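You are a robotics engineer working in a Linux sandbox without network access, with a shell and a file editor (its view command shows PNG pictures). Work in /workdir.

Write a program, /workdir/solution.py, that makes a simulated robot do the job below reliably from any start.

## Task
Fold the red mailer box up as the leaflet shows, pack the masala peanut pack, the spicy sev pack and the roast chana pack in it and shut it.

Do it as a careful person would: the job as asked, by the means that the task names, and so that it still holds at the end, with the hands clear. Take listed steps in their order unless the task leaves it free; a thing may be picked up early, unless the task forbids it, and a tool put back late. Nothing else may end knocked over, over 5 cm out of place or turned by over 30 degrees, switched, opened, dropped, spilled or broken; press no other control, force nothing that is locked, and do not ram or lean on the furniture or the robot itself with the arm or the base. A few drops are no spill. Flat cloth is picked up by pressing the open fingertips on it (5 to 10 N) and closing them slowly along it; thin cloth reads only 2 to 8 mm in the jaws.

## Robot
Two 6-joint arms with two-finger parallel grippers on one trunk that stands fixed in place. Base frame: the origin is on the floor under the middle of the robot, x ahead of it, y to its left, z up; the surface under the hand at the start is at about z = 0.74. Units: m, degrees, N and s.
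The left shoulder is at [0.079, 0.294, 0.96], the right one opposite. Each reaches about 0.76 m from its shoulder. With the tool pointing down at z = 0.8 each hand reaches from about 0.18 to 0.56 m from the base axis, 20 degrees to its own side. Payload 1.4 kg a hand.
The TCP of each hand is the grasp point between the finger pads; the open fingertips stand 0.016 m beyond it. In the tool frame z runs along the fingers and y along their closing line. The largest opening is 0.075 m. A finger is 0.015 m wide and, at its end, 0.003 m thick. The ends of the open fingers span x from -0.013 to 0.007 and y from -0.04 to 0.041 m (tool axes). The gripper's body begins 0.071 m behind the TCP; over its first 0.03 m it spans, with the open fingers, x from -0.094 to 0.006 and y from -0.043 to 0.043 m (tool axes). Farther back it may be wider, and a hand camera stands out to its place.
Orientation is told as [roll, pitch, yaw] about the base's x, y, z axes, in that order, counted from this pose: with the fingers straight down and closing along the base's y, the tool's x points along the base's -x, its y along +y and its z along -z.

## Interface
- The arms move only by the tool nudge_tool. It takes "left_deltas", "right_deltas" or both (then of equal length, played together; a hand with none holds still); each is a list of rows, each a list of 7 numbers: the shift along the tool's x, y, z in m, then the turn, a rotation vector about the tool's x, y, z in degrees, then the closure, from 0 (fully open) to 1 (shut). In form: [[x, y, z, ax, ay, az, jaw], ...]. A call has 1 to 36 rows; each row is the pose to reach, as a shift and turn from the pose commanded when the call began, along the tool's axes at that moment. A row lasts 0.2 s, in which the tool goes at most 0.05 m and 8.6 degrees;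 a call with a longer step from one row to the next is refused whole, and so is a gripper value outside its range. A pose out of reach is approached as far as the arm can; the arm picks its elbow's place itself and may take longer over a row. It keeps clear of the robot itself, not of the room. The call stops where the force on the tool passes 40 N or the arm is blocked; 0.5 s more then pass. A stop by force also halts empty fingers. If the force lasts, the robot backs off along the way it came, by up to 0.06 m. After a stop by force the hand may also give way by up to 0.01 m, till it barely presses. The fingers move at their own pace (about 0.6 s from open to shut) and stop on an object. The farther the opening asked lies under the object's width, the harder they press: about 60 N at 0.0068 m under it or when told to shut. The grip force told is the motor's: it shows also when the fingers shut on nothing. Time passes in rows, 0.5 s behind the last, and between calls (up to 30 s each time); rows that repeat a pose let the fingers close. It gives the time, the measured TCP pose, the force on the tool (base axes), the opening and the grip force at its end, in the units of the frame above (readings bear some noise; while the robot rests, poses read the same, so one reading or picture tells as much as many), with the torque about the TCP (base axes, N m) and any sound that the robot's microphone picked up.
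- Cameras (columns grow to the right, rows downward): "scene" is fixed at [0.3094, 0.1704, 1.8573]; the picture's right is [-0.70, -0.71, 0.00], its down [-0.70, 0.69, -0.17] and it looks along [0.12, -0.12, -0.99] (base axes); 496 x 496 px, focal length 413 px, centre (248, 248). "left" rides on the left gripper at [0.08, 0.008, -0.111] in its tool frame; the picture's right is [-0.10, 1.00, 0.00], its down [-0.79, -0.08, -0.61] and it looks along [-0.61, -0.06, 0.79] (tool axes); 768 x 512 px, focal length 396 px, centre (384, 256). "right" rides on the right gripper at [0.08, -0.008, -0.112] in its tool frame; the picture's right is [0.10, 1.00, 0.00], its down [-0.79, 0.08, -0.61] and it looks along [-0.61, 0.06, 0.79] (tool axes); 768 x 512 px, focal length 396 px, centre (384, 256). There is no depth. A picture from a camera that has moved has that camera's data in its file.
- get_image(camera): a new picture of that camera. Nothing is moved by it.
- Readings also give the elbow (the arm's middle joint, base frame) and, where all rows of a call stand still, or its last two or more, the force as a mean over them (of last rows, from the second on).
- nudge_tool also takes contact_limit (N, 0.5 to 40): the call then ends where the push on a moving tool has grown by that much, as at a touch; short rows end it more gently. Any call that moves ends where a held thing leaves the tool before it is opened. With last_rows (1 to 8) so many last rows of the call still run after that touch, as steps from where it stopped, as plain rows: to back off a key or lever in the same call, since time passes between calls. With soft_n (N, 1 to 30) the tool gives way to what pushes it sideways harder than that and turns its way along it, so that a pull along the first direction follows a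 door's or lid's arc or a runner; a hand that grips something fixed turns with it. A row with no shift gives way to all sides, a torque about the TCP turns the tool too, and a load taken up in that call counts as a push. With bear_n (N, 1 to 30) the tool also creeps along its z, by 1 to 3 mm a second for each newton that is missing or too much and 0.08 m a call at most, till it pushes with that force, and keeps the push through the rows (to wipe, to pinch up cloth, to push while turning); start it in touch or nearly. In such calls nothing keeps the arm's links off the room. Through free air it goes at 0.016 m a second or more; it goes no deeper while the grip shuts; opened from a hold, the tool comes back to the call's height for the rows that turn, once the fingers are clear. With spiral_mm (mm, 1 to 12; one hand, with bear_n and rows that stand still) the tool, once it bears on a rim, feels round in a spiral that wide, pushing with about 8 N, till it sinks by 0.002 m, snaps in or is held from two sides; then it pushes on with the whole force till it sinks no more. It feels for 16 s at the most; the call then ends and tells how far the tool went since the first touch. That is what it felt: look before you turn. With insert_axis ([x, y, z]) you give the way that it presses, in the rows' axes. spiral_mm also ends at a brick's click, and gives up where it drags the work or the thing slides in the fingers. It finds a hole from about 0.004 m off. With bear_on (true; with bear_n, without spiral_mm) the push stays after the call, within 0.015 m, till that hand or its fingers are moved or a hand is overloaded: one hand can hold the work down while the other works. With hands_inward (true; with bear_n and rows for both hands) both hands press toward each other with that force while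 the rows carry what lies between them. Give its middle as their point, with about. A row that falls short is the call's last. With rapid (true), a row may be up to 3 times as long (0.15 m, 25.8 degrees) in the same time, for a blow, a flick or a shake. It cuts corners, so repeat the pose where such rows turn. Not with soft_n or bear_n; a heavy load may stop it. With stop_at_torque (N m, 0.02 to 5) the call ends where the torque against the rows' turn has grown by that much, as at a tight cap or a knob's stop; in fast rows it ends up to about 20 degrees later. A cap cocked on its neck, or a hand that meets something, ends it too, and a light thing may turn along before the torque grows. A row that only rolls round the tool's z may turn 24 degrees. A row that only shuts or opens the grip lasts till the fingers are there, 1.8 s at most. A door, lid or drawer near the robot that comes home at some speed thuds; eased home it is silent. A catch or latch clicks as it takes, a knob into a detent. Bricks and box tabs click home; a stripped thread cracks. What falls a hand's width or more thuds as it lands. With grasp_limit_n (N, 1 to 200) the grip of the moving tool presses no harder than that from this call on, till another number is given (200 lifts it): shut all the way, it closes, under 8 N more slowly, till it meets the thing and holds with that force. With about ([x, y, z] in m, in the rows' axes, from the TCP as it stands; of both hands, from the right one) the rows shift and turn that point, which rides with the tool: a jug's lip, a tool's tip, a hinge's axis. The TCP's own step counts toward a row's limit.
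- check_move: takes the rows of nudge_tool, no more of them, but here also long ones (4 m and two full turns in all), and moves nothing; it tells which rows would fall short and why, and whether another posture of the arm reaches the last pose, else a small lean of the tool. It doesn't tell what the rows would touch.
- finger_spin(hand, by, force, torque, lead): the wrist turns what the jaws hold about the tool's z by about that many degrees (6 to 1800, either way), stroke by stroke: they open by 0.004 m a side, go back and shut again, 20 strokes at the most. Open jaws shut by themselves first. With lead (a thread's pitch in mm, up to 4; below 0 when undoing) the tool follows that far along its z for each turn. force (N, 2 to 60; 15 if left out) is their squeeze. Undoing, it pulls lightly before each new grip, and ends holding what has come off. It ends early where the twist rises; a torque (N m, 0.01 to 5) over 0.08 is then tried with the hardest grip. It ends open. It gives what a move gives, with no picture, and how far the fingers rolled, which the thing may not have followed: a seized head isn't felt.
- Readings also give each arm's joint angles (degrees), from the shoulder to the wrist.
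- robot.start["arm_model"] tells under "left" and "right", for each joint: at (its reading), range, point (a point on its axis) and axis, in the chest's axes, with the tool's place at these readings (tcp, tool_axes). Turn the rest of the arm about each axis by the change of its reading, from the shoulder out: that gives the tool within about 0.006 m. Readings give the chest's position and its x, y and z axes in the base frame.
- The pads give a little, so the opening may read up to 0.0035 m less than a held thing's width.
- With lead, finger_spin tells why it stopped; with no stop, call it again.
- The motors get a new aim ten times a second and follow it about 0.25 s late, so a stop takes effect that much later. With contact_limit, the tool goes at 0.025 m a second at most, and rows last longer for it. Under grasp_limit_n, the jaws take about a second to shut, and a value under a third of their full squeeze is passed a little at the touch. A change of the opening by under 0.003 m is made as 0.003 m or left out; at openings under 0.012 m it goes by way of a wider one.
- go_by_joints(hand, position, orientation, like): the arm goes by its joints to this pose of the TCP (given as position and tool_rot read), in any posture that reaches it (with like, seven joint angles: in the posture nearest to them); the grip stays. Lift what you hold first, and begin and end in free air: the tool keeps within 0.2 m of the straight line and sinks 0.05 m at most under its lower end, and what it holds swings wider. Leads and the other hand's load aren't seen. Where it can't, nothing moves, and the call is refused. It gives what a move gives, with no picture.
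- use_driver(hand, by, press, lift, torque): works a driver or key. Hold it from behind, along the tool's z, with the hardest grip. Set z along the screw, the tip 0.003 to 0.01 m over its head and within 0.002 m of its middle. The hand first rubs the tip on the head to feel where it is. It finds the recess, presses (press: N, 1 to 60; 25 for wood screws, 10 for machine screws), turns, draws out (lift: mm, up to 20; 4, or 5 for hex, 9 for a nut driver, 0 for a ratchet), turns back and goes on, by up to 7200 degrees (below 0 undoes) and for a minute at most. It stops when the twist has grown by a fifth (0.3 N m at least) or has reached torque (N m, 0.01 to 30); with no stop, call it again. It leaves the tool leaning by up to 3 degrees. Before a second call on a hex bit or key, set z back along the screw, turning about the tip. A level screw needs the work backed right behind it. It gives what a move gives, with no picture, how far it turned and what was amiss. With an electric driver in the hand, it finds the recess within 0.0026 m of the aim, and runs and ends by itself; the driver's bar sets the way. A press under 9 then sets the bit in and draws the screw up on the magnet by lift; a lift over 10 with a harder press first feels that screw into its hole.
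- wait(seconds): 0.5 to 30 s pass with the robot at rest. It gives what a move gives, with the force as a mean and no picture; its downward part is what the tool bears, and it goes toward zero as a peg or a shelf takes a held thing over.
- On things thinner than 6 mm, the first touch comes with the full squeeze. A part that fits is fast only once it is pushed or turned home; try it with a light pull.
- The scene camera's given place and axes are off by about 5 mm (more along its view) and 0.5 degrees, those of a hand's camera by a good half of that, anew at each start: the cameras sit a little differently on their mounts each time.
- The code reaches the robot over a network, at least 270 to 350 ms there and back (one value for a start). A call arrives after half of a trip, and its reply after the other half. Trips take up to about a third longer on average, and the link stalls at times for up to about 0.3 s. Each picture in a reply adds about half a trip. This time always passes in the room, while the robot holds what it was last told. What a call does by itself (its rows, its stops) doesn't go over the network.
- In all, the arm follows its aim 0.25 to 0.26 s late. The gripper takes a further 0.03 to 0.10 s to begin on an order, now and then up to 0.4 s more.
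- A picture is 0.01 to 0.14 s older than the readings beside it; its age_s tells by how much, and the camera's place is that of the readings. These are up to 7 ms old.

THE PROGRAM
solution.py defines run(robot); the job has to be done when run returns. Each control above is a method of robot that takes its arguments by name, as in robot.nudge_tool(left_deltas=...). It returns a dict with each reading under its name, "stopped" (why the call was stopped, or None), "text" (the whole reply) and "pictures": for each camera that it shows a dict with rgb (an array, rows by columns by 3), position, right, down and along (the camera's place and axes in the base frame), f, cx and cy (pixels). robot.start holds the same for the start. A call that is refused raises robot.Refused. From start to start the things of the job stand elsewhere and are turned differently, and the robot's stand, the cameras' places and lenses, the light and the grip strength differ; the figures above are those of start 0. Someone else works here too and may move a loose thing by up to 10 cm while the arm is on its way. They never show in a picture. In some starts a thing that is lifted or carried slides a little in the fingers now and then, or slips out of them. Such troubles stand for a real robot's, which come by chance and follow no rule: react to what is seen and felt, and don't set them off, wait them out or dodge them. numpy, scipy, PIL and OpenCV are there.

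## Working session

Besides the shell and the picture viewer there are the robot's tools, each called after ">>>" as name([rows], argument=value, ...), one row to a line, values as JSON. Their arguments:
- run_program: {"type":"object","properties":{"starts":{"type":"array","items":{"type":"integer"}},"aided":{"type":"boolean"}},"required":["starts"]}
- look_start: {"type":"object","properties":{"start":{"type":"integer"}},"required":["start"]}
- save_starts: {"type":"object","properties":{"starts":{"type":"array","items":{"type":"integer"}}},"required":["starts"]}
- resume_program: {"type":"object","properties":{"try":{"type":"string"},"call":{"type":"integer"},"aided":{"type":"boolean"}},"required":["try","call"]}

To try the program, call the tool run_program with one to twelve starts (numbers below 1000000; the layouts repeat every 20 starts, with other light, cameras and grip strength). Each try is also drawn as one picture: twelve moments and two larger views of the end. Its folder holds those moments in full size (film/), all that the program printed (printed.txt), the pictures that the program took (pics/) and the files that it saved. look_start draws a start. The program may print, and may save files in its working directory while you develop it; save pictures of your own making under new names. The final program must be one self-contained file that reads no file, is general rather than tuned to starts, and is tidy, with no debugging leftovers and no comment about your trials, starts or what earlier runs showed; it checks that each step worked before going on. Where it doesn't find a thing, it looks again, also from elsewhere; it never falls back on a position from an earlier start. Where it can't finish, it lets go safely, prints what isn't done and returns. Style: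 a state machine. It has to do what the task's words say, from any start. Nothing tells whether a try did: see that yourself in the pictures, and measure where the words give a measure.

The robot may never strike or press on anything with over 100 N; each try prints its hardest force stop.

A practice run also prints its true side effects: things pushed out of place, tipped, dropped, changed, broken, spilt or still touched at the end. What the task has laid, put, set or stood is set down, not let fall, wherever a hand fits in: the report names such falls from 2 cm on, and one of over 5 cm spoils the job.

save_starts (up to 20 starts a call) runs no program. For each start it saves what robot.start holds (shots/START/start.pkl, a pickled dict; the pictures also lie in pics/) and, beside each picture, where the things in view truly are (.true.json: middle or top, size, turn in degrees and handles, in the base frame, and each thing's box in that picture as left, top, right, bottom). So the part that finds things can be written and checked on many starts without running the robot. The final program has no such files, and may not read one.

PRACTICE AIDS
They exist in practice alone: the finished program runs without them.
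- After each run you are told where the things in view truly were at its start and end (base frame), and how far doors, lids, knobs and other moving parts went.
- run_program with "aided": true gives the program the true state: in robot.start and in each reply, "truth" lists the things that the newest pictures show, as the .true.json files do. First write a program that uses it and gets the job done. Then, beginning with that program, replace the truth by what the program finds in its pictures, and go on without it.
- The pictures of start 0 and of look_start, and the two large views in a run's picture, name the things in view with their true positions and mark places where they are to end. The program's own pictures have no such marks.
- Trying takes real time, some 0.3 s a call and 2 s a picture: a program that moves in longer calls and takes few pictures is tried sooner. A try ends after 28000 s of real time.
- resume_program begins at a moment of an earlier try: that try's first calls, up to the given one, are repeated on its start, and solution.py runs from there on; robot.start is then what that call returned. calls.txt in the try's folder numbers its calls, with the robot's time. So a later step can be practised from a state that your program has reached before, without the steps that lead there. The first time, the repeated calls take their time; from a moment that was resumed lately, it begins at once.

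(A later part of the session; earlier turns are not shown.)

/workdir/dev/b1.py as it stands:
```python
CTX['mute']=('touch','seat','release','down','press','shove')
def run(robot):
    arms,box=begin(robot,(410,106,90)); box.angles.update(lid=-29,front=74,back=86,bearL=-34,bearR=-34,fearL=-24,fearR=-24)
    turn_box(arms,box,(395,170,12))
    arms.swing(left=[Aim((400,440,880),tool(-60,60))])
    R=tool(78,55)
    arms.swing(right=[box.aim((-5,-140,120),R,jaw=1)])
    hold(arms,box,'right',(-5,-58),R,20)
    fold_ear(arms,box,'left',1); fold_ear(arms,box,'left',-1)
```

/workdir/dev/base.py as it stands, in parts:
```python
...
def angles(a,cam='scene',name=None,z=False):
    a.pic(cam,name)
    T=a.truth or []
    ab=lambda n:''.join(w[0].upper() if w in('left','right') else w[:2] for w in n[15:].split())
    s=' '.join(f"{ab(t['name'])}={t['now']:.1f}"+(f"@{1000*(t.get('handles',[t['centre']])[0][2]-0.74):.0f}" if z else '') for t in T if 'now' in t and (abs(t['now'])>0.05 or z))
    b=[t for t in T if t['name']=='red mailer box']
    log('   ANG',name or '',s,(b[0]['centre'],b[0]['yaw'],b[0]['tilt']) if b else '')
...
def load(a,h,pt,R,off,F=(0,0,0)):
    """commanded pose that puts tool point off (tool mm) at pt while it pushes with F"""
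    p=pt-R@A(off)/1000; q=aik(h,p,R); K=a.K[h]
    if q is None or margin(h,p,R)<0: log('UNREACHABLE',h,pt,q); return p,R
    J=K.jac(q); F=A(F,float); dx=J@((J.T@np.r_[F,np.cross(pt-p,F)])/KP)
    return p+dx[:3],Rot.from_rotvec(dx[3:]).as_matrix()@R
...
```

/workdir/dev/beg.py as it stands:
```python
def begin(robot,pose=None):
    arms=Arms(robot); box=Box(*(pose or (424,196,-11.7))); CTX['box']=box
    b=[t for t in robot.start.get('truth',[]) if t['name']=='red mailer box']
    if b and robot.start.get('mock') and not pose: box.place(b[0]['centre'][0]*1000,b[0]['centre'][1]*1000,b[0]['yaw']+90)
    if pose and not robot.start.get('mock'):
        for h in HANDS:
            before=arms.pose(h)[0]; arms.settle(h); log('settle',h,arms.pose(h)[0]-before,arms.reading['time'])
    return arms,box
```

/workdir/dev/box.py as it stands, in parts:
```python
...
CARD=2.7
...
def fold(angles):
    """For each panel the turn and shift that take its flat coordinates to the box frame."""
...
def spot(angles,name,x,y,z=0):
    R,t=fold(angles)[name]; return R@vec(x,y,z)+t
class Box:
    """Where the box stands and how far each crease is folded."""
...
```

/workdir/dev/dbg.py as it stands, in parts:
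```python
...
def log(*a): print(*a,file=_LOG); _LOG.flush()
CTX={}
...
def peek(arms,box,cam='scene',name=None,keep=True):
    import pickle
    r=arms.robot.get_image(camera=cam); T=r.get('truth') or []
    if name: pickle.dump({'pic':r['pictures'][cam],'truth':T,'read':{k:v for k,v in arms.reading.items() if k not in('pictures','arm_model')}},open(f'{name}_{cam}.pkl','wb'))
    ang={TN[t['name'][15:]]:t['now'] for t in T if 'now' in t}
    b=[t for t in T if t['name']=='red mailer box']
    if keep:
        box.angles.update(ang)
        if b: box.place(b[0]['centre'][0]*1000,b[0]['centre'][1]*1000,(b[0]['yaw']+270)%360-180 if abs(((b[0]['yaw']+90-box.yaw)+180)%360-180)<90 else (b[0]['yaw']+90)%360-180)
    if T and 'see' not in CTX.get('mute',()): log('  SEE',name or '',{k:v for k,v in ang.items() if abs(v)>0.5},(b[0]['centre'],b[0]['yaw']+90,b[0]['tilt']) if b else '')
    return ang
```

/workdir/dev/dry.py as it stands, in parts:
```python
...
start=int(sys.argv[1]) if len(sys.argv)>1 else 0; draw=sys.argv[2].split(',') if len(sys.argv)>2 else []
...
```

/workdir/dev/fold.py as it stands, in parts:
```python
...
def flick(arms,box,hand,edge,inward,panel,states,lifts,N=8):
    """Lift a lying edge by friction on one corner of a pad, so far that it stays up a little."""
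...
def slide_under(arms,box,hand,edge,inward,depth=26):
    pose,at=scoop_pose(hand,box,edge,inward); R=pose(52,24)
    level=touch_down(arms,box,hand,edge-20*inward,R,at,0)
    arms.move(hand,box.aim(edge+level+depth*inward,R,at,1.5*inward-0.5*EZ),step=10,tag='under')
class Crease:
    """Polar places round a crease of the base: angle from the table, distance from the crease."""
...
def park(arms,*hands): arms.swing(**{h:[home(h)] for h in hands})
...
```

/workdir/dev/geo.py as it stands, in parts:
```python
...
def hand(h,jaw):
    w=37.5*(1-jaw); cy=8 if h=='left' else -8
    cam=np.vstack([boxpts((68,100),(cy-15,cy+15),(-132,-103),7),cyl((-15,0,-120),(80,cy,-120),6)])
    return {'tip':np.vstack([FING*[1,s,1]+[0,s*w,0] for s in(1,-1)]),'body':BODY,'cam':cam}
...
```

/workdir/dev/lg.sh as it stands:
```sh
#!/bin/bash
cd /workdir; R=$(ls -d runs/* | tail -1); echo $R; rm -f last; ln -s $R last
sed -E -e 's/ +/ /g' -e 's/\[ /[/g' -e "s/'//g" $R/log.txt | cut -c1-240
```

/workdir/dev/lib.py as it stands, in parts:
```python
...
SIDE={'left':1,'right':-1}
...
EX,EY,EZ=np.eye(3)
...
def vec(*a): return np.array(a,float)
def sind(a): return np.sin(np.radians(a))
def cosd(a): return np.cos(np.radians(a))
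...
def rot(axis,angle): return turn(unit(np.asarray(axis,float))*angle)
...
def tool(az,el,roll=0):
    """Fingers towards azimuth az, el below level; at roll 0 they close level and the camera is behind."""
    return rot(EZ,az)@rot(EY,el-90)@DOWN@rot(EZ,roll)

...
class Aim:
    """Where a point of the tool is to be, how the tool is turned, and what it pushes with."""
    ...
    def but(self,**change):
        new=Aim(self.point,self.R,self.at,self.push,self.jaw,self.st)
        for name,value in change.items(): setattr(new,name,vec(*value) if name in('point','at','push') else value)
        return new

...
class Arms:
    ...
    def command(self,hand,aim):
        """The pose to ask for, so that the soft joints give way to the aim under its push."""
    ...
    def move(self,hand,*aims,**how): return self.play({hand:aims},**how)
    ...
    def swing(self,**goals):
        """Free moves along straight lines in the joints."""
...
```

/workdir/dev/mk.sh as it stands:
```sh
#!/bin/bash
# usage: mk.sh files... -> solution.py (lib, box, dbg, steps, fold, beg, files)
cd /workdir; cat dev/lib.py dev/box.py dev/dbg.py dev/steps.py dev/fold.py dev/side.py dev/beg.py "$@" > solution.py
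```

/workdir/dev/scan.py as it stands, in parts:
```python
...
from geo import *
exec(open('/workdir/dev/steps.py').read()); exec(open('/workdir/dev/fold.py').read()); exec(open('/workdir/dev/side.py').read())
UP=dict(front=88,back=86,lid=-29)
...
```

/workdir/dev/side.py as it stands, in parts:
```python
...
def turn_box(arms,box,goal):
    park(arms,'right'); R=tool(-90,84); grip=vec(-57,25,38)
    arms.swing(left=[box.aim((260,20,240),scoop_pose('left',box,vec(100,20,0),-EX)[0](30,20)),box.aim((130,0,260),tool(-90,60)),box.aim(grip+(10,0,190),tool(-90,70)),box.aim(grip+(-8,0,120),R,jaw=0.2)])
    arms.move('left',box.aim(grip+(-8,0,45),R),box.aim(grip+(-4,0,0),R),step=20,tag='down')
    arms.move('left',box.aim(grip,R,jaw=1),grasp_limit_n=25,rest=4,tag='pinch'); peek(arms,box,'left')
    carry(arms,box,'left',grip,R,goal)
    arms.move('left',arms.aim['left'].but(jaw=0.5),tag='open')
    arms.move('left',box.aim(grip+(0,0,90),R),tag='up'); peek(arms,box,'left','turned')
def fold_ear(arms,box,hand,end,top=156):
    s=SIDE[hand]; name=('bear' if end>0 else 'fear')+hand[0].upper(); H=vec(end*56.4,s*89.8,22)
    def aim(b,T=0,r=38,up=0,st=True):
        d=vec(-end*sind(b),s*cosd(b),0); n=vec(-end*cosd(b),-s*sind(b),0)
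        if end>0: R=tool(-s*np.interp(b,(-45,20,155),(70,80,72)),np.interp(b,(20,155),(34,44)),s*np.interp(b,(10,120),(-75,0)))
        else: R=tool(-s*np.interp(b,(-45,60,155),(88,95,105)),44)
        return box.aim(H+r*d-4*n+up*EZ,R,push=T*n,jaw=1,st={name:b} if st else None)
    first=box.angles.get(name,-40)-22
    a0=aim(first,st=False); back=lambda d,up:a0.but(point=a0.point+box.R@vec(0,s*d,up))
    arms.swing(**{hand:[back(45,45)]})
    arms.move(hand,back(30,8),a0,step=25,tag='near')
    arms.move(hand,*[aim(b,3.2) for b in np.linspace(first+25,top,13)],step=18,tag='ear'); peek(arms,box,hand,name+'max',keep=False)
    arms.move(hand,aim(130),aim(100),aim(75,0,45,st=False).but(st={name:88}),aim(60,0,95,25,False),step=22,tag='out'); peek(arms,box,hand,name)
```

```bash
cd /workdir
python3 - <<'E'
s=open('/workdir/dev/side.py').read()
s=s.replace("""    arms.move('left',box.aim(grip+(-8,0,45),R),box.aim(grip+(-4,0,0),R),step=20,tag='down')
    arms.move('left',box.aim(grip,R,jaw=1),grasp_limit_n=25,rest=4,tag='pinch')""","""    arms.move('left',box.aim(grip+(-8,0,45),R),box.aim(grip+(-2,0,0),R),step=20,tag='down')
    arms.move('left',arms.aim['left'].but(jaw=1),grasp_limit_n=25,tag='pinch')""")
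s=s.replace("(70,80,72)","(82,80,72)").replace("first=box.angles.get(name,-40)-22","first=box.angles.get(name,-40)-(40 if end>0 else 28)")
s=s.replace("def aim(b,T=0,r=38,up=0,st=True):","def aim(b,T=0,r=40,up=0,st=True):").replace("aim(b,3.2)","aim(b,2.2)")
s=s.replace("a0=aim(first,st=False);","a0=aim(first,0,50,st=False);").replace("back(45,45)","back(55,40)").replace("back(30,8)","back(40,8)")
s+='''
def lift_side(arms,box,hand):
    s=SIDE[hand]; n=hand[0].upper()
    flick(arms,box,hand,vec(0,s*228.3,0),-s*EY,'inner'+n,[{'outer'+n:a,'top'+n:b,'inner'+n:b} for a,b in ((2,5),(6,11),(12,17),(18,23))],(1,1.6,2,2))
    peek(arms,box,hand,'flick'+n)
def roll_side(arms,box,hand):
    s=SIDE[hand]; n=hand[0].upper(); inward=-s*EY
    pose=lambda lean:rot(np.cross(inward,EZ),lean)@tool(0,65)
    def under(a,b,c,T,lean,y=210,off=5):
        st={'outer'+n:a,'top'+n:b,'inner'+n:c}; Rp,tp=fold(st)['inner'+n]
        return box.aim(Rp@vec(0,s*y,-off)+tp,pose(lean),push=T*Rp[:,2],jaw=1,st=st)
    a,b,c=[box.angles.get(k+n,0) for k in('outer','top','inner')]
    end=spot(box.angles,'inner'+n,0,s*228)
    arms.swing(**{hand:[box.aim((0,end[1]+s*35,50),pose(52),jaw=1)]})
    arms.move(hand,box.aim((0,end[1]+s*20,6),pose(52)),box.aim((0,end[1]-s*16,6),pose(52)),step=15,tag='under')
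    arms.move(hand,*[under(x,max(b,8),max(c,8),1.5,np.interp(x,(10,90),(52,15))) for x in np.linspace(a+10,90,7)],step=20,tag='raise'); peek(arms,box,hand,'raised'+n)
    arms.move(hand,under(90,25,15,2.5,8),under(90,42,20,3,3),under(90,55,25,3,0),step=15,tag='over'); peek(arms,box,hand,'over'+n)
    def jaws(y,z,gap,total,T=0):
        d=vec(0,-s*cosd(total),-sind(total))
        return box.aim((0,s*y,z),pose(0),(0,-s*gap/2,16),T*d,1-gap/75,{'top'+n:min(88,total*0.65),'inner'+n:total-min(88,total*0.65)})
    arms.move(hand,jaws(44,78,35,82,3),jaws(44,74,70,86,3),step=5,rest=2,tag='spread'); peek(arms,box,hand,'spread'+n)
    arms.move(hand,jaws(46,46,64,115,3),jaws(50,36,52,130,2.5),step=6,tag='sink'); peek(arms,box,hand,'sink'+n)
    arms.move(hand,jaws(60,28,38,145,2),jaws(74,24,23,165,1),step=4,rest=2,tag='close'); peek(arms,box,hand,'close'+n)
    arms.move(hand,jaws(85,24,9.5,180).but(jaw=None),tag='close')
    arms.move(hand,arms.aim[hand].but(jaw=1),grasp_limit_n=25,tag='pinch'); peek(arms,box,hand,'pinch'+n)
    arms.move(hand,arms.aim[hand].but(jaw=0.5),tag='open'); peek(arms,box,hand,'open'+n)
'''
open('/workdir/dev/side.py','w').write(s)
E
cat >> dev/b1.py <<'E'
    arms.swing(left=[box.aim((0,260,90),tool(-60,60))])
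    lift_side(arms,box,'left')
    if robot.start.get('mock'): box.angles.update(outerL=5,topL=8,innerL=8)
    roll_side(arms,box,'left')
E
dev/mk.sh dev/b1.py; FROM=051_start0/brest_right.pkl python3 dev/dry.py 0
```

```text
0 pinch l.f27-front:2
0 carry l.f31-front:4
0 open l.f27-front:0
0 near l.body-wingL:4 l.f42-bearL:5
0 ear l.f19-bearL:0 l.body-wingL:5 l.f70-wingL:5
0 out l.f23-bearL:0 l.body-wingL:7
0 swing  MARGIN(2, 'l', array([ -32.9,   10.8,  141.5,   46.2,   47.1, -116.2]))
0 near l.f27-fearL:0 MARGIN(4, 'l', array([ -31. ,   13.3,  143.7,   39.9,   46.5, -113.7]))
0 ear l.f19-fearL:0 l.f46-bearL:6
0 out l.f23-fearL:0 l.f46-bearL:6
0 under l.f27-innerL:0
0 raise l.f19-innerL:0
0 sink l.f38-outerL:7
0 close l.f50-outerL:2 l.f50-topL:4 l.f46-fearL:4 l.f23-bearL:4
0 close l.f50-innerL:7 l.f50-outerL:7 l.f54-topL:8
0 pinch l.f50-innerL:0 l.f50-outerL:0 l.f50-topL:0 l.f23-bearL:0 l.f46-fearL:0
```

```bash
cd /workdir; sed -i 's/(88,95,105)),44)/(84,95,105)),44,s*np.interp(b,(-45,60),(-20,0)))/' dev/side.py; dev/mk.sh dev/b1.py; FROM=051_start0/brest_right.pkl python3 dev/dry.py 0 | sed -n 7,11p
```

```text
0 near l.f27-fearL:0
0 ear l.f19-fearL:0 l.f46-bearL:6
0 out l.f23-fearL:0 l.f46-bearL:6
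0 under l.f27-innerL:0
0 raise l.f19-innerL:0
```

>>> resume_program(try="051_start0", call=83, aided=true)

```text
start 0: the program crashed; ended at 236 s after 37 calls; force stops 1, the hardest at 40 N; side effects: gift is still touched; picture: runs/054_start0/film.png
truly, at the start (base frame, m): red mailer box middle [0.424, 0.196, 0.741], turned -102.0 degrees; masala peanut pack middle [0.352, -0.226, 0.757], turned -77.0 degrees; red mailer box inside top [0.427, 0.195, 0.743], turned -102.0 degrees; spicy sev pack middle [0.426, -0.205, 0.757], turned -74.0 degrees; roast chana pack middle [0.499, -0.184, 0.757], turned -71.0 degrees; red mailer box front wall middle [0.337, 0.214, 0.741], turned to 0.0 degrees (shut 90.0, open 0.0); red mailer box right front ear middle [0.314, 0.101, 0.741], turned to -0.0 degrees (shut 90.0, open 0.0); red mailer box right outer wall middle [0.398, 0.072, 0.741], turned to -0.0 degrees (shut 90.0, open 0.0); red mailer box left front ear middle [0.361, 0.326, 0.741], turned to -0.0 degrees (shut 90.0, open 0.0); red mailer box right wall top middle [0.391, 0.037, 0.741], turned to 0.0 degrees (shut 90.0, open 0.0); red mailer box back wall middle [0.511, 0.178, 0.741], turned to -0.0 degrees (shut 90.0, open 0.0); red mailer box left outer wall middle [0.449, 0.319, 0.741], turned to -0.0 degrees (shut 90.0, open 0.0); red mailer box right back ear middle [0.486, 0.065, 0.741], turned to 0.0 degrees (shut 90.0, open 0.0); red mailer box right inner wall middle [0.384, 0.003, 0.741], turned to 0.0 degrees (shut 90.0, open 0.0); red mailer box left wall top middle [0.456, 0.354, 0.741], turned to 0.0 degrees (shut 90.0, open 0.0); red mailer box left back ear middle [0.533, 0.291, 0.741], turned to 0.0 degrees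 (shut 90.0, open 0.0)
truly, at the end (base frame, m): red mailer box middle [0.414, 0.174, 0.741], turned -85.0 degrees; masala peanut pack middle [0.352, -0.226, 0.757], turned -77.0 degrees; red mailer box inside top [0.418, 0.175, 0.743], turned -85.0 degrees; spicy sev pack middle [0.426, -0.205, 0.757], turned -74.0 degrees; roast chana pack middle [0.499, -0.184, 0.757], turned -71.0 degrees; red mailer box left inner wall middle [0.398, 0.365, 0.762], turned to 8.7 degrees (shut 90.0, open 0.0); red mailer box right outer wall middle [0.424, 0.049, 0.742], turned to 0.5 degrees (shut 90.0, open 0.0); red mailer box left wall top middle [0.401, 0.335, 0.743], turned to 25.1 degrees (shut 90.0, open 0.0); red mailer box right front ear middle [0.354, 0.056, 0.772], turned to -25.5 degrees (shut 90.0, open 0.0); red mailer box front wall middle [0.355, 0.169, 0.774], turned to 84.9 degrees (shut 90.0, open 0.0); red mailer box right back ear middle [0.498, 0.07, 0.77], turned to -33.2 degrees (shut 90.0, open 0.0); red mailer box back wall middle [0.476, 0.179, 0.774], turned to 80.6 degrees (shut 90.0, open 0.0); red mailer box left outer wall middle [0.404, 0.3, 0.742], turned to 0.1 degrees (shut 90.0, open 0.0); red mailer box left front ear middle [0.347, 0.284, 0.773], turned to 4.3 degrees (shut 90.0, open 0.0); red mailer box right inner wall middle [0.43, -0.022, 0.743], turned to 0.0 degrees (shut 90.0, open 0.0); red mailer box right lid wing middle [0.523, 0.077, 0.849], turned to 0.6 degrees (shut 90.0, open 0.0)
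truly, parts that move: red mailer box front wall turns from 90 (shut) to 0 (open) degrees: 0 at the start, 0 to 95.9 on the way, 84.9 at the end; red mailer box right front ear turns from 90 (shut) to 0 (open) degrees: -0 at the start, -25.5 to -0 on the way, -25.5 at the end; red mailer box right outer wall turns from 90 (shut) to 0 (open) degrees: -0 at the start, -0 to 0.7 on the way, 0.5 at the end; red mailer box left front ear turns from 90 (shut) to 0 (open) degrees: -0 at the start, -25.5 to 22.3 on the way, 4.3 at the end; red mailer box right wall top turns from 90 (shut) to 0 (open) degrees: 0 at the start, 0 to 0.1 on the way, 0.1 at the end; red mailer box back wall turns from 90 (shut) to 0 (open) degrees: -0 at the start, -0 to 85.8 on the way, 80.6 at the end; red mailer box left outer wall turns from 90 (shut) to 0 (open) degrees: -0 at the start, -0 to 2.9 on the way, 0.1 at the end; red mailer box right back ear turns from 90 (shut) to 0 (open) degrees: 0 at the start, -33.7 to 0 on the way, -33.2 at the end
Traceback (most recent call last):
  File "solution.py", line 448, in run
    roll_side(arms,box,'left')
    ~~~~~~~~~^^^^^^^^^^^^^^^^^
  File "solution.py", line 416, in roll_side
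    arms.move(hand,box.aim((0,end[1]+s*20,6),pose(52)),box.aim((0,end[1]-s*16,6),pose(52)),step=15,tag='under')
    ~~~~~~~~~^^^^^^^^^^^^^^^^^^^^^^^^^^^^^^^^^^^^^^^^^^^^^^^^^^^^^^^^^^^^^^^^^^^^^^^^^^^^^^^^^^^^^^^^^^^^^^^^^^
  File "solution.py", line 105, in move
    def move(self,hand,*aims,**how): return self.play({hand:aims},**how)
                                            ~~~~~~~~~^^^^^^^^^^^^^^^^^^^
  File "solution.py", line 130, in play
    if reply['stopped'] or short: raise Trouble(reply['stopped'] or '; '.join(f'{k}: {reply[k]}' for k in short))
                                  ^^^^^^^^^^^^^^^^^^^^^^^^^^^^^^^^^^^^^^^^^^^^^^^^^^^^^^^^^^^^^^^^^^^^^^^^^^^^^^^
<run_path>.Trouble: stopped in row 7 (left hand): the force on the tool passed its limit at 40 N (the readings are from after the stop); the commanded pose is now the measured one
```

```bash
cd /workdir; dev/lg.sh
```

```text
runs/054_start0
settle left [-0.2 -0.3 -0.2] 158.9
settle right [0. 0.2 0.5] 160.0
t174 pinch l at[-59.5 25.2 38.6] e[-0.5 0.2 0.6] F[0. -0. -0.2] w2.5
 SEE {front: 89.5, fearL: -25.5, back: 82.7, fearR: -25.4, lid: -29.0, bearR: -33.7} ([0.408, 0.108, 0.741], 92.0, 0)
t178 carry l at[76.5 70.5 37.9] e[-0.6 -0.8 -0.1] F[-0. 0.1 -0. ] w2.5
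t180 open l at[-56.7 24.4 37.8] e[0.3 -0.6 -0.2] F[-0.1 0. 0.1] w37.5
t181 up l at[-58.9 27. 125.2] e[-1.9 2. -2.8] F[-0.3 -0.2 1.8] w37.5
 SEE turned {front: 88.4, fearL: -25.5, back: 79.7, lid: -29.2, fearR: -25.4, wingR: 0.6} ([0.394, 0.176, 0.742], 15.0, 0)
t199 near l at[104.4 101.1 18.3] e[-1.2 1.4 -3.7] F[0.1 -0.3 0.2] w0.0
t204 ear l at[46. 53.4 27.8] e[9.5 -1.5 5.8] F[1.1 -0.8 -0.7] w0.0
 SEE bearLmax {bearL: 163.2, back: 79.7, fearR: -25.4, front: 88.3, lid: -29.1, fearL: -25.5} ([0.394, 0.177, 0.741], 15.0, 0)
t207 out l at[-24.3 141. 45.9] e[-0.5 0.2 -1.1] F[0. 0.3 0.7] w0.0
 SEE bearL {fearL: -25.5, fearR: -25.4, front: 88.3, bearL: 86.3, back: 79.7} ([0.394, 0.177, 0.741], 15.0, 0)
t211 near l at[-98.7 117.6 21.9] e[0.3 1.3 -0.1] F[0.2 -1.4 -1.9] w0.0
t215 ear l at[-60.4 62.2 18.5] e[-23.9 7.3 -3.5] F[0.7 -2.7 -0.8] w0.0
 SEE fearLmax {fearL: 22.3, outerR: 0.7, fearR: -25.5, front: 95.9, back: 80.9, bearL: 86.2, topL: 1.2} ([0.407, 0.171, 0.741], 9.0, 0)
t218 out l at[20.7 140.8 48.4] e[-3.2 0. 1.4] F[0.7 -0.4 -0.8] w0.0
 SEE fearL {fearL: 4.3, topL: 1.1, outerR: 0.6, fearR: -25.5, front: 88.5, back: 80.6, bearL: 86.2} ([0.414, 0.173, 0.741], 4.0, 0)
t229 flick l at[-21.6 172.1 68.8] e[-21.6 -15.2 -16.5] F[-1.3 -1.8 2.2] w75.0
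t232 away l at[-1.1 268.9 48.9] e[-1.1 0.6 0.8] F[0. -0.4 -0.5] w75.0
 SEE flickL {fearR: -25.5, innerL: 8.7, front: 84.9, back: 80.6, topL: 25.1, wingR: 0.6, fearL: 4.4} ([0.414, 0.173, 0.741], 5.0, 0)
t236 under l at[2.7 226.1 9.4] e[2.7 24.7 3.4] F[0. 0. 0.] w19.2
 {stopped: stopped in row 7 (left hand): the force on the tool passed its limit at 40 N (the readings are from after the stop); the commanded pose is now the measured one, stops so far: 1, the hardest at 40 N, stopped in row 7 (left hand): 
```

```bash
cd /workdir; python3 - <<'E'
s=open('/workdir/dev/side.py').read()
s=s.replace("(84,95,105)),44,s*np.interp(b,(-45,60),(-20,0)))","(74,92,105)),42)")
s=s.replace("park(arms,'right'); R=tool(-90,84); grip=vec(-57,25,38)","park(arms,'right'); R=rot(EY,-11)@tool(-90,84); grip=vec(-64,25,38)")
s=s.replace("box.aim(grip+(-8,0,45),R),box.aim(grip+(-2,0,0),R)","box.aim(grip+(-8,0,45),R),box.aim(grip,R)")
s=s.replace("arms.aim['left'].but(jaw=0.5),tag='open'","arms.aim['left'].but(jaw=0.5),grasp_limit_n=200,tag='open'")
s=s.replace("arms.aim[hand].but(jaw=0.5),tag='open'","arms.aim[hand].but(jaw=0.5),grasp_limit_n=200,tag='open'")
s=s.replace("grip+(0,0,90),R","grip+(-15,0,90),R")
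s=s.replace("box.aim((0,end[1]+s*20,6),pose(52)),box.aim((0,end[1]-s*16,6),pose(52))","box.aim((0,end[1]+s*20,14),pose(52)),box.aim((0,end[1]-s*12,14),pose(52))")
s=s.replace("under(x,max(b,8),max(c,8),1.5,np.interp(x,(10,90),(52,15)))","under(x,b+5,c+5,1.6,np.interp(x+b+c,(40,125),(52,8)))")
s=s.replace("under(90,25,15,2.5,8),under(90,42,20,3,3),under(90,55,25,3,0)","under(90,45,20,3,3),under(90,57,24,3,0)")
open('/workdir/dev/side.py','w').write(s)
E
sed -i 's/outerL=5,topL=8,innerL=8/outerL=0,topL=25,innerL=9/; s/(395,170,12)/(400,170,12)/' dev/b1.py
dev/mk.sh dev/b1.py; FROM=051_start0/brest_right.pkl python3 dev/dry.py 0
```

```text
0 pinch l.f27-front:0
0 carry l.f27-front:0
0 near l.body-wingL:4 l.f42-bearL:5
0 ear l.f19-bearL:0 l.body-wingL:5 l.f70-wingL:5
0 out l.f23-bearL:0 l.body-wingL:7
0 near l.f27-fearL:1
0 ear l.f23-fearL:0 l.f46-bearL:7
0 out l.f23-fearL:0 l.f46-bearL:7
0 under l.f31-innerL:0
0 raise l.f19-innerL:0
0 sink l.f38-outerL:7
0 close l.f50-outerL:2 l.f50-topL:4 l.f46-fearL:4 l.f23-bearL:4
0 close l.f50-innerL:7 l.f50-outerL:7 l.f54-topL:8
0 pinch l.f50-innerL:0 l.f50-outerL:0 l.f50-topL:0 l.f23-bearL:0 l.f46-fearL:0
```

>>> resume_program(try="051_start0", call=83, aided=true)

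```text
start 0: the program ran to its end; ended at 256 s after 52 calls; force stops 0; side effects: gift is still touched; picture: runs/055_start0/film.png
truly, at the start (base frame, m): red mailer box middle [0.424, 0.196, 0.741], turned -102.0 degrees; masala peanut pack middle [0.352, -0.226, 0.757], turned -77.0 degrees; red mailer box inside top [0.427, 0.195, 0.743], turned -102.0 degrees; spicy sev pack middle [0.426, -0.205, 0.757], turned -74.0 degrees; roast chana pack middle [0.499, -0.184, 0.757], turned -71.0 degrees; red mailer box front wall middle [0.337, 0.214, 0.741], turned to 0.0 degrees (shut 90.0, open 0.0); red mailer box right front ear middle [0.314, 0.101, 0.741], turned to -0.0 degrees (shut 90.0, open 0.0); red mailer box right outer wall middle [0.398, 0.072, 0.741], turned to -0.0 degrees (shut 90.0, open 0.0); red mailer box left front ear middle [0.361, 0.326, 0.741], turned to -0.0 degrees (shut 90.0, open 0.0); red mailer box right wall top middle [0.391, 0.037, 0.741], turned to 0.0 degrees (shut 90.0, open 0.0); red mailer box back wall middle [0.511, 0.178, 0.741], turned to -0.0 degrees (shut 90.0, open 0.0); red mailer box left outer wall middle [0.449, 0.319, 0.741], turned to -0.0 degrees (shut 90.0, open 0.0); red mailer box right back ear middle [0.486, 0.065, 0.741], turned to 0.0 degrees (shut 90.0, open 0.0); red mailer box right inner wall middle [0.384, 0.003, 0.741], turned to 0.0 degrees (shut 90.0, open 0.0); red mailer box left wall top middle [0.456, 0.354, 0.741], turned to 0.0 degrees (shut 90.0, open 0.0); red mailer box left back ear middle [0.533, 0.291, 0.741], turned to 0.0 degrees (shut 90.0, open 0.0)
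truly, at the end (base frame, m): red mailer box middle [0.403, 0.173, 0.741], turned -77.0 degrees; masala peanut pack middle [0.352, -0.226, 0.757], turned -77.0 degrees; red mailer box inside top [0.407, 0.174, 0.743], turned -77.0 degrees; spicy sev pack middle [0.426, -0.205, 0.757], turned -74.0 degrees; roast chana pack middle [0.499, -0.184, 0.757], turned -71.0 degrees; red mailer box left front ear middle [0.343, 0.255, 0.777], turned to 82.5 degrees (shut 90.0, open 0.0); red mailer box left back ear middle [0.418, 0.271, 0.777], turned to 86.6 degrees (shut 90.0, open 0.0); red mailer box left outer wall middle [0.374, 0.296, 0.742], turned to 0.0 degrees (shut 90.0, open 0.0); red mailer box right outer wall middle [0.432, 0.051, 0.742], turned to 0.0 degrees (shut 90.0, open 0.0); red mailer box left wall top middle [0.366, 0.331, 0.742], turned to 5.9 degrees (shut 90.0, open 0.0); red mailer box right front ear middle [0.357, 0.047, 0.769], turned to -25.3 degrees (shut 90.0, open 0.0); red mailer box front wall middle [0.341, 0.159, 0.773], turned to 77.1 degrees (shut 90.0, open 0.0); red mailer box back wall middle [0.463, 0.188, 0.774], turned to 79.8 degrees (shut 90.0, open 0.0); red mailer box right back ear middle [0.502, 0.083, 0.77], turned to -33.7 degrees (shut 90.0, open 0.0); red mailer box left inner wall middle [0.358, 0.364, 0.748], turned to 5.0 degrees (shut 90.0, open 0.0); red mailer box left lid wing middle [0.479, 0.3, 0.848], turned to 0.0 degrees (shut 90.0, open 0.0)
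truly, parts that move: red mailer box front wall turns from 90 (shut) to 0 (open) degrees: 0 at the start, 0 to 79.7 on the way, 77.1 at the end; red mailer box right front ear turns from 90 (shut) to 0 (open) degrees: -0 at the start, -25.3 to -0 on the way, -25.3 at the end; red mailer box right outer wall turns from 90 (shut) to 0 (open) degrees: -0 at the start, -0 to -0 on the way, 0 at the end; red mailer box left front ear turns from 90 (shut) to 0 (open) degrees: -0 at the start, -25.3 to 157 on the way, 82.5 at the end; red mailer box right wall top turns from 90 (shut) to 0 (open) degrees: 0 at the start, 0 to 0.1 on the way, 0.1 at the end; red mailer box back wall turns from 90 (shut) to 0 (open) degrees: -0 at the start, -0 to 85.8 on the way, 79.8 at the end; red mailer box left outer wall turns from 90 (shut) to 0 (open) degrees: -0 at the start, -0 to -0 on the way, 0 at the end; red mailer box right back ear turns from 90 (shut) to 0 (open) degrees: 0 at the start, -33.7 to 0 on the way, -33.7 at the end
```

```bash
cd /workdir; dev/lg.sh
```

```text
runs/055_start0
settle left [-0.2 -0.3 -0.2] 158.9
settle right [0.2 -0.2 -0.6] 160.0
t174 pinch l at[-64.1 25.9 38.4] e[-0.1 0.9 0.4] F[0.1 -0. -0.1] w2.5
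 SEE {front: 78.7, fearL: -25.3, back: 83.9, fearR: -25.2, lid: -29.2, bearR: -33.7} ([0.408, 0.11, 0.742], 92.0, 0)
t179 carry l at[72. 71.5 38.7] e[-1.7 -1.8 0.7] F[0.1 -0. -0.6] w2.5
t180 open l at[-62.6 23. 38.6] e[1.4 -2. 0.6] F[0.1 0.1 -0.7] w37.5
t181 up l at[-80.8 27.1 125.3] e[-1.8 2.1 -2.7] F[-0.5 -0. 2.1] w37.5
 SEE turned {front: 79.7, fearL: -25.3, fearR: -25.3, back: 79.8, lid: -29.6} ([0.4, 0.174, 0.742], 15.0, 0)
t199 near l at[104.3 100.6 18.4] e[-1.3 0.9 -3.6] F[0.5 -0.2 0.4] w0.0
t204 ear l at[46.4 53.6 28.3] e[9.9 -1.3 6.3] F[1.2 -1.1 -1.1] w0.0
 SEE bearLmax {bearL: 163.0, back: 79.8, fearR: -25.3, front: 79.7, lid: -29.6, fearL: -25.3} ([0.401, 0.174, 0.741], 15.0, 0)
t207 out l at[-24.1 140.6 45.9] e[-0.2 -0.1 -1.1] F[-0.2 0.7 1.2] w0.0
 SEE bearL {fearL: -25.3, fearR: -25.3, front: 79.7, bearL: 86.6, back: 79.8} ([0.401, 0.174, 0.741], 15.0, 0)
t211 near l at[-97.1 116.6 23.4] e[1.7 0.1 1.4] F[0.8 -1.8 -3.1] w0.0
t215 ear l at[-44.7 54.3 23. ] e[-8.2 -0.6 1. ] F[-0.9 -1.3 -1.6] w0.0
 SEE fearLmax {fearL: 157.0, front: 77.0, bearL: 86.6, fearR: -25.3, back: 79.8} ([0.401, 0.174, 0.741], 14.0, 0)
t218 out l at[22. 139.8 48.1] e[-1.9 -0.9 1.1] F[0.2 -0. -0.5] w0.0
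 SEE fearL {bearL: 86.6, fearR: -25.3, front: 77.0, fearL: 82.5, back: 79.8} ([0.401, 0.174, 0.741], 14.0, 0)
t230 flick l at[-29.5 170.1 72.2] e[-28.6 -18.2 -13.3] F[-0.3 -0.4 0.5] w74.7
t232 away l at[0. 268.9 50.7] e[0. 0.6 0.2] F[-0. -0.2 -0.1] w74.7
 SEE flickL {fearR: -25.3, front: 77.1, innerL: 4.9, back: 79.8, topL: 5.5, wingR: 0.6, lid: -29.5} ([0.401, 0.174, 0.741], 15.0, 0)
t236 under l at[7. 229.5 13. ] e[7. 14.4 -1. ] F[1.8 -5.7 -3.1] w0.0
t239 raise l at[-2.8 77.4 117.2] e[-2.8 -4.9 -0.2] F[-0.1 0.1 0.1] w0.0
 SEE raisedL {fearR: -25.3, front: 77.1, back: 79.8, bearR: -33.7, fearL: 82.4, bearL: 86.5} ([0.403, 0.173, 0.741], 13.0, 0)
t241 over l at[-9.1 47.7 77.5] e[-9.1 3.6 -6.1] F[0.2 -0.1 -0.6] w0.0
 SEE overL {fearL: 82.4, fearR: -25.3, bearL: 86.5, front: 77.1, back: 79.8, lid: -29.5} ([0.403, 0.173, 0.741], 13.0, 0)
t245 spread l at[-10.2 48.2 65.6] e[-10.2 4.2 -8.4] F[0. 0.1 0.4] w69.6
 SEE spreadL {fearL: 82.4, bearL: 86.5, fearR: -25.3, front: 77.1, back: 79.8, bearR: -33.7, topL: 5.9} ([0.403, 0.173, 0.741], 13.0, 0)
t247 sink l at[-9.4 61.9 29.7] e[-9.4 11.9 -6.3] F[0.5 0. -1.2] w51.6
 SEE sinkL {fearL: 82.4, bearL: 86.5, fearR: -25.3, topL: 5.9, front: 77.1, back: 79.8, bearR: -33.7, innerL: 5.0} ([0.403, 0.173, 0.741], 13.0, 0)
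t250 close l at[-1.3 78.4 23.5] e[-1.3 4.4 -0.5] F[0.3 -0. -1.1] w22.6
 SEE closeL {fearL: 82.4, bearL: 86.5, topL: 5.9, fearR: -25.3, front: 77.1, back: 79.8, bearR: -33.7, innerL: 5.0} ([0.403, 0.173, 0.741], 13.0, 0)
t251 close l at[0.2 84.7 24. ] e[0.2 -0.3 -0. ] F[0.3 -0.1 -0.2] w22.6
t254 pinch l at[-1.4 84.9 23.1] e[-1.4 -0.1 -0.9] F[0. 0. 0.4] w2.2
 SEE pinchL {fearL: 90.2, bearL: 89.2, topL: 5.9, fearR: -25.3, front: 77.1, back: 79.8, bearR: -33.7, innerL: 5.0} ([0.403, 0.173, 0.741], 13.0, 0)
t255 open l at[-1.2 84.9 23.2] e[-1.2 -0.1 -0.8] F[0. 0.1 0.4] w37.2
 SEE openL {fearL: 82.5, bearL: 86.6, topL: 5.9, fearR: -25.3, front: 77.1, back: 79.8, bearR: -33.7, innerL: 5.0} ([0.403, 0.173, 0.741], 13.0, 0)
```

```bash
cd /workdir; python3 - <<'E'
s=open('/workdir/dev/side.py').read()
s=s.replace("""    peek(arms,box,hand,'flick'+n)
""","""    peek(arms,box,hand,'flick'+n)
    slide_under(arms,box,hand,vec(0,s*228.3,0),-s*EY,42); box.angles.update({'top'+n:0,'inner'+n:0})
    c=Crease(box,hand,'outer'+n)
    arms.move(hand,*[c.aim(a,98,1.8,52,jaw=0) for a in np.linspace(16,92,7)],step=25,tag='raise'); peek(arms,box,hand,'up'+n)
    arms.move(hand,c.aim(65,105,0,52,jaw=0),c.aim(42,125,0,52,jaw=0).but(st={'outer'+n:49}),c.aim(32,165,0,52,jaw=0).but(st=None),tag='out')
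    arms.move(hand,arms.aim[hand].but(jaw=1),tag='shut'); peek(arms,box,hand,'rest'+n)
""")
a=s.index("    end=spot(box.angles,'inner'+n,0,s*228)"); b=s.index("    arms.move(hand,*[under(x,b+5")
s=s[:a]+"    arms.move(hand,under(a-18,b,c,0,52).but(st=None),step=25,tag='near')\n"+s[b:]
s=s.replace("np.linspace(a+10,90,7)","np.linspace(a+5,90,4)")
open('/workdir/dev/side.py','w').write(s)
E
sed -i 's/outerL=0,topL=25,innerL=9/outerL=49,topL=10,innerL=5/' dev/b1.py
cat > dev/b2.py <<'E'
CTX['mute']=('touch','seat','release','down','press','shove')
def run(robot):
    arms,box=begin(robot,(401,174,14),'left'); box.angles.update(lid=-29,front=77,back=80,bearL=86,bearR=-34,fearL=82,fearR=-24)
    arms.aim['right']=box.aim((-5,-58,CARD),tool(78,55),push=(0,0,-20)); arms.sent['right']=arms.command('right',arms.aim['right'])
    arms.swing(left=[box.aim((0,260,90),tool(-60,60))])
    lift_side(arms,box,'left')
    if robot.start.get('mock'): box.angles.update(outerL=49,topL=10,innerL=5)
    roll_side(arms,box,'left')
E
sed -i 's/def begin(robot,pose=None):/def begin(robot,pose=None,*hands):/; s/for h in HANDS:$/for h in hands or HANDS:/' dev/beg.py
grep -n get_image runs/055_start0/calls.txt | sed -n '18,30p'
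dev/mk.sh dev/b2.py; FROM=055_start0/fearL_left.pkl python3 dev/dry.py 0
```

```text
82:82 157.3 s get_image
83:83 157.8 s get_image
90:90 174.2 s get_image
94:94 181.6 s get_image
103:103 204.1 s get_image
105:105 207.5 s get_image
109:109 215.4 s get_image
111:111 218.3 s get_image
118:118 231.9 s get_image
122:122 239.5 s get_image
124:124 241.6 s get_image
126:126 244.9 s get_image
128:128 247.6 s get_image
0 swing r.body-table:-27 r.cam-table:-7 r.body-base:0 r.body-fearR:0 r.body-front:0 r.body-innerR:0
0 swing r.body-table:-27 r.cam-table:-7 r.body-base:0 r.body-fearR:0 r.body-front:0 r.body-innerR:0
0 touch r.body-table:-27 r.cam-table:-7 r.body-base:0 r.body-fearR:0 r.body-front:0 r.body-innerR:0
0 seat r.body-table:-27 r.cam-table:-7 r.body-base:0 r.body-fearR:0 r.body-front:0 r.body-innerR:0
0 flick r.body-table:-27 r.cam-table:-7 r.body-base:0 r.body-fearR:0 r.body-front:0 r.body-innerR:0
0 away r.body-table:-27 r.cam-table:-7 r.body-base:0 r.body-fearR:0 r.body-front:0 r.body-innerR:0
0 swing r.body-table:-27 r.cam-table:-7 r.body-base:0 r.body-fearR:0 r.body-front:0 r.body-innerR:0
0 touch r.body-table:-27 r.cam-table:-7 r.body-base:0 r.body-fearR:0 r.body-front:0 r.body-innerR:0
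0 under r.body-table:-27 r.cam-table:-7 r.body-base:0 r.body-fearR:0 r.body-front:0 r.body-innerR:0
0 raise r.body-table:-27 r.cam-table:-7 l.f38-innerL:0 r.body-base:0 r.body-fearR:0 r.body-front:0
0 out r.body-table:-27 r.cam-table:-7 r.body-base:0 r.body-fearR:0 r.body-front:0 r.body-innerR:0
0 shut r.body-table:-27 r.cam-table:-7 r.body-base:0 r.body-fearR:0 r.body-front:0 r.body-innerR:0
0 near r.body-table:-27 r.cam-table:-7 r.body-base:0 r.body-fearR:0 r.body-front:0 r.body-innerR:0
0 raise r.body-table:-27 r.cam-table:-7 r.body-base:0 r.body-fearR:0 r.body-front:0 r.body-innerR:0
0 over r.body-table:-27 r.cam-table:-7 r.body-base:0 r.body-fearR:0 r.body-front:0 r.body-innerR:0
0 spread r.body-table:-27 r.cam-table:-7 r.body-base:0 r.body-fearR:0 r.body-front:0 r.body-innerR:0
0 sink r.body-table:-27 r.cam-table:-7 r.body-base:0 r.body-fearR:0 r.body-front:0 r.body-innerR:0
0 close r.body-table:-27 r.cam-table:-7 l.f38-fearL:0 r.body-base:0 r.body-fearR:0 r.body-front:0
0 close r.body-table:-27 r.cam-table:-7 r.body-base:0 r.body-fearR:0 r.body-front:0 r.body-innerR:0
0 pinch r.body-table:-27 r.cam-table:-7 l.f42-fearL:0 l.f50-innerL:0 l.f50-outerL:0 l.f50-topL:0
0 open r.body-table:-27 r.cam-table:-7 r.body-base:0 r.body-fearR:0 r.body-front:0 r.body-innerR:0
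```

```bash
cd /workdir; python3 - <<'E'
s=open('dev/dbg.py').read()
s=s.replace("""    if name: pickle.dump({'pic':r['pictures'][cam],'truth':T,'read':{k:v for k,v in arms.reading.items() if k not in('pictures','arm_model')}},open(f'{name}_{cam}.pkl','wb'))
""","")
s=s.replace("    if T and 'see' not","""    if name: pickle.dump({'pic':r['pictures'][cam],'truth':T,'read':{k:v for k,v in arms.reading.items() if k not in('pictures','arm_model')},'n':CTX.get('n',0),
        'state':dict(sent=arms.sent,jaw=arms.jaw,aim={h:vars(a) for h,a in arms.aim.items()},pose=(*box.origin[:2],box.yaw),angles=box.angles)},open(f'{name}_{cam}.pkl','wb'))
    if T and 'see' not""")
s=s.replace("log('  SEE',name or '',","log('  SEE',name or '','#%d'%CTX.get('n',0),")
s+='''class Counted:
    def __init__(s,robot): s._r=robot
    def __getattr__(s,k):
        v=getattr(s._r,k)
        if k in('start','Refused'): return v
        def call(**a):
            CTX['n']=CTX.get('n',0)+1; return v(**a)
        return call
'''
open('dev/dbg.py','w').write(s)
s=open('dev/beg.py').read()
s=s.replace("arms=Arms(robot);","arms=Arms(Counted(robot));")
s+='''def again(robot,path):
    import pickle
    d=pickle.load(open('/workdir/runs/'+path+'.pkl','rb')); s=d['state']; CTX['n']=d['n']
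    arms=Arms(Counted(robot)); box=Box(*s['pose']); box.angles=s['angles']; CTX['box']=box
    arms.reading=d['read']; arms.jaw=s['jaw']; arms.sent=s['sent']
    for h,a in s['aim'].items():
        arms.aim[h]=Aim(a['point'],a['R'],a['at'],a['push'],a['jaw'])
        if robot.start.get('mock'): arms.sent[h]=(arms.aim[h].tcp,a['R'])
    return arms,box
'''
open('dev/beg.py','w').write(s)
E
sed -i "s/arms,box=begin(robot,(410,106,90));/CTX['n']=83; arms,box=begin(robot,(410,106,90));/" dev/b1.py
dev/mk.sh dev/b1.py; FROM=051_start0/brest_right.pkl python3 dev/dry.py 0 | tail -12
```

```text
0 near l.body-wingL:4 l.f42-bearL:5
0 ear l.f19-bearL:0 l.body-wingL:5 l.f70-wingL:5
0 out l.f23-bearL:0 l.body-wingL:7
0 near l.f27-fearL:1
0 ear l.f23-fearL:0 l.f46-bearL:7
0 out l.f23-fearL:0 l.f46-bearL:7
0 under l.f31-innerL:0
0 raise l.f38-innerL:0
0 sink l.f38-outerL:7
0 close l.f50-outerL:2 l.f50-topL:4 l.f46-fearL:4 l.f23-bearL:4
0 close l.f50-innerL:7 l.f50-outerL:7 l.f54-topL:8
0 pinch l.f50-innerL:0 l.f50-outerL:0 l.f50-topL:0 l.f23-bearL:0 l.f46-fearL:0
```

>>> resume_program(try="051_start0", call=83, aided=true)

```text
start 0: the program ran to its end; ended at 269 s after 59 calls; force stops 0; side effects: gift is still touched; picture: runs/056_start0/film.png
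truly, at the start (base frame, m): red mailer box middle [0.424, 0.196, 0.741], turned -102.0 degrees; masala peanut pack middle [0.352, -0.226, 0.757], turned -77.0 degrees; red mailer box inside top [0.427, 0.195, 0.743], turned -102.0 degrees; spicy sev pack middle [0.426, -0.205, 0.757], turned -74.0 degrees; roast chana pack middle [0.499, -0.184, 0.757], turned -71.0 degrees; red mailer box front wall middle [0.337, 0.214, 0.741], turned to 0.0 degrees (shut 90.0, open 0.0); red mailer box right front ear middle [0.314, 0.101, 0.741], turned to -0.0 degrees (shut 90.0, open 0.0); red mailer box right outer wall middle [0.398, 0.072, 0.741], turned to -0.0 degrees (shut 90.0, open 0.0); red mailer box left front ear middle [0.361, 0.326, 0.741], turned to -0.0 degrees (shut 90.0, open 0.0); red mailer box right wall top middle [0.391, 0.037, 0.741], turned to 0.0 degrees (shut 90.0, open 0.0); red mailer box back wall middle [0.511, 0.178, 0.741], turned to -0.0 degrees (shut 90.0, open 0.0); red mailer box left outer wall middle [0.449, 0.319, 0.741], turned to -0.0 degrees (shut 90.0, open 0.0); red mailer box right back ear middle [0.486, 0.065, 0.741], turned to 0.0 degrees (shut 90.0, open 0.0); red mailer box right inner wall middle [0.384, 0.003, 0.741], turned to 0.0 degrees (shut 90.0, open 0.0); red mailer box left wall top middle [0.456, 0.354, 0.741], turned to 0.0 degrees (shut 90.0, open 0.0); red mailer box left back ear middle [0.533, 0.291, 0.741], turned to 0.0 degrees (shut 90.0, open 0.0)
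truly, at the end (base frame, m): red mailer box middle [0.408, 0.166, 0.741], turned -78.0 degrees; masala peanut pack middle [0.352, -0.226, 0.757], turned -77.0 degrees; red mailer box inside top [0.412, 0.167, 0.743], turned -78.0 degrees; spicy sev pack middle [0.426, -0.205, 0.757], turned -74.0 degrees; roast chana pack middle [0.499, -0.184, 0.757], turned -71.0 degrees; red mailer box left front ear middle [0.351, 0.249, 0.777], turned to 84.0 degrees (shut 90.0, open 0.0); red mailer box left back ear middle [0.426, 0.263, 0.777], turned to 87.1 degrees (shut 90.0, open 0.0); red mailer box left outer wall middle [0.382, 0.29, 0.741], turned to -0.0 degrees (shut 90.0, open 0.0); red mailer box right outer wall middle [0.434, 0.043, 0.742], turned to 0.0 degrees (shut 90.0, open 0.0); red mailer box left wall top middle [0.375, 0.325, 0.742], turned to 0.9 degrees (shut 90.0, open 0.0); red mailer box right front ear middle [0.359, 0.041, 0.769], turned to -25.4 degrees (shut 90.0, open 0.0); red mailer box front wall middle [0.346, 0.153, 0.773], turned to 77.1 degrees (shut 90.0, open 0.0); red mailer box back wall middle [0.469, 0.179, 0.774], turned to 79.7 degrees (shut 90.0, open 0.0); red mailer box right back ear middle [0.505, 0.074, 0.77], turned to -33.3 degrees (shut 90.0, open 0.0); red mailer box left inner wall middle [0.367, 0.359, 0.742], turned to 0.5 degrees (shut 90.0, open 0.0); red mailer box left lid wing middle [0.487, 0.291, 0.848], turned to 0.0 degrees (shut 90.0, open 0.0)
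truly, parts that move: red mailer box front wall turns from 90 (shut) to 0 (open) degrees: 0 at the start, 0 to 79.5 on the way, 77.1 at the end; red mailer box right front ear turns from 90 (shut) to 0 (open) degrees: -0 at the start, -25.4 to -0 on the way, -25.4 at the end; red mailer box right outer wall turns from 90 (shut) to 0 (open) degrees: -0 at the start, -0 to -0 on the way, 0 at the end; red mailer box left front ear turns from 90 (shut) to 0 (open) degrees: -0 at the start, -25.3 to 159.5 on the way, 84 at the end; red mailer box right wall top turns from 90 (shut) to 0 (open) degrees: 0 at the start, 0 to 0.1 on the way, 0.1 at the end; red mailer box back wall turns from 90 (shut) to 0 (open) degrees: -0 at the start, -0 to 85.8 on the way, 79.7 at the end; red mailer box left outer wall turns from 90 (shut) to 0 (open) degrees: -0 at the start, -0 to 0.1 on the way, -0 at the end; red mailer box right back ear turns from 90 (shut) to 0 (open) degrees: 0 at the start, -33.7 to 0 on the way, -33.3 at the end
```

```bash
cd /workdir; dev/lg.sh | tail -n +15; tail -1 last/calls.txt
```

```text
t211 near l at[-97.3 116.4 23.9] e[1.6 -0. 1.9] F[1. -2.1 -3.6] w0.0
t215 ear l at[-45.5 54.2 21.7] e[-9. -0.6 -0.3] F[-1.1 -0.6 -0.6] w0.0
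 SEE fearLmax #109 {fearL: 159.5, front: 77.0, bearL: 87.0, fearR: -25.3, back: 79.8} ([0.401, 0.174, 0.741], 15.0, 0)
t218 out l at[22.8 139.3 47.3] e[-1.1 -1.4 0.3] F[-0.2 0.6 0.5] w0.0
 SEE fearL #111 {bearL: 87.0, fearR: -25.3, front: 77.0, fearL: 84.0, back: 79.8} ([0.401, 0.174, 0.741], 15.0, 0)
t230 flick l at[-30.4 169.2 73.6] e[-29.8 -18.4 -11.6] F[0.5 -0.9 -1.2] w74.7
t232 away l at[0.4 269. 51.8] e[0.4 0.7 0.2] F[-0.3 -0.1 0.4] w74.7
 SEE flickL #118 {fearR: -25.3, front: 77.1, back: 79.8, topL: 0.9, wingR: 0.6, lid: -29.5} ([0.402, 0.173, 0.741], 15.0, 0)
t239 under l at[21.1 219.2 1.8] e[21.1 32.9 1.6] F[4.3 -12.4 -10.1] w74.9
t241 raise l at[-3.5 89.2 100.7] e[-3.5 -4.6 1.2] F[0.4 -0.7 -0.5] w74.7
 SEE upL #123 {fearR: -25.3, front: 77.1, back: 79.7, bearR: -33.3, fearL: 83.9, bearL: 86.9} ([0.408, 0.167, 0.741], 12.0, 0)
t244 out l at[-0.9 234.8 85.4] e[-0.9 -0.5 0. ] F[-0.1 0.1 0.3] w74.7
t245 shut l at[-0.9 234.4 85.7] e[-0.9 -0.9 0.3] F[0. 0.3 0.4] w0.0
 SEE restL #126 {fearR: -25.3, front: 77.1, back: 79.7, innerL: 2.4, topL: 2.8, wingR: 0.6, lid: -29.2} ([0.408, 0.167, 0.741], 12.0, 0)
t248 near l at[8.2 196.9 -0.4] e[8.2 -7.2 36.3] F[3.8 -4.4 -11.9] w0.0
t252 raise l at[-3.1 82.3 117.3] e[-3.1 -4.3 -0.9] F[0. -0.2 -0.4] w0.0
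 SEE raisedL #129 {fearR: -25.4, front: 77.1, back: 79.7, bearR: -33.3, fearL: 83.9, bearL: 86.9} ([0.408, 0.166, 0.741], 12.0, 0)
t254 over l at[-9.4 46.1 77.3] e[-9.4 1.9 -6.2] F[0.2 -0. -0.7] w0.0
 SEE overL #131 {fearL: 83.9, fearR: -25.4, bearL: 86.9, front: 77.1, back: 79.7, lid: -29.2} ([0.408, 0.166, 0.741], 12.0, 0)
t257 spread l at[-10.7 48.4 65. ] e[-10.7 4.4 -9. ] F[-0.1 0.1 0.6] w69.6
 SEE spreadL #133 {fearL: 83.9, bearL: 86.9, fearR: -25.4, front: 77.1, back: 79.7, bearR: -33.3, topL: 0.9} ([0.408, 0.166, 0.741], 12.0, 0)
t260 sink l at[-9.8 62.3 30. ] e[-9.8 12.3 -6. ] F[0.8 -0.3 -1.9] w51.6
 SEE sinkL #135 {fearL: 83.9, bearL: 86.9, fearR: -25.4, topL: 0.9, front: 77.1, back: 79.7, bearR: -33.3} ([0.408, 0.166, 0.741], 12.0, 0)
t263 close l at[-2.1 79.6 23.6] e[-2.1 5.6 -0.4] F[0.5 -0.2 -1.6] w22.6
 SEE closeL #137 {fearL: 83.9, bearL: 86.9, topL: 0.9, fearR: -25.4, front: 77.1, back: 79.7, bearR: -33.3} ([0.408, 0.166, 0.741], 12.0, 0)
t264 close l at[-0.6 85.2 23.7] e[-0.6 0.2 -0.3] F[0.3 -0.1 -0.3] w22.6
t266 pinch l at[-0.9 85.3 23.4] e[-0.9 0.3 -0.6] F[0. -0. 0.3] w2.1
 SEE pinchL #140 {fearL: 90.4, bearL: 89.2, topL: 0.9, fearR: -25.4, front: 77.1, back: 79.7, bearR: -33.3} ([0.408, 0.166, 0.741], 12.0, 0)
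t268 open l at[-0.9 85.3 23.5] e[-0.9 0.3 -0.5] F[0.1 -0. 0.1] w37.2
 SEE openL #142 {fearL: 84.0, bearL: 87.1, topL: 0.9, fearR: -25.4, front: 77.1, back: 79.7, bearR: -33.3} ([0.408, 0.166, 0.741], 12.0, 0)
142 268.6 s get_image
```

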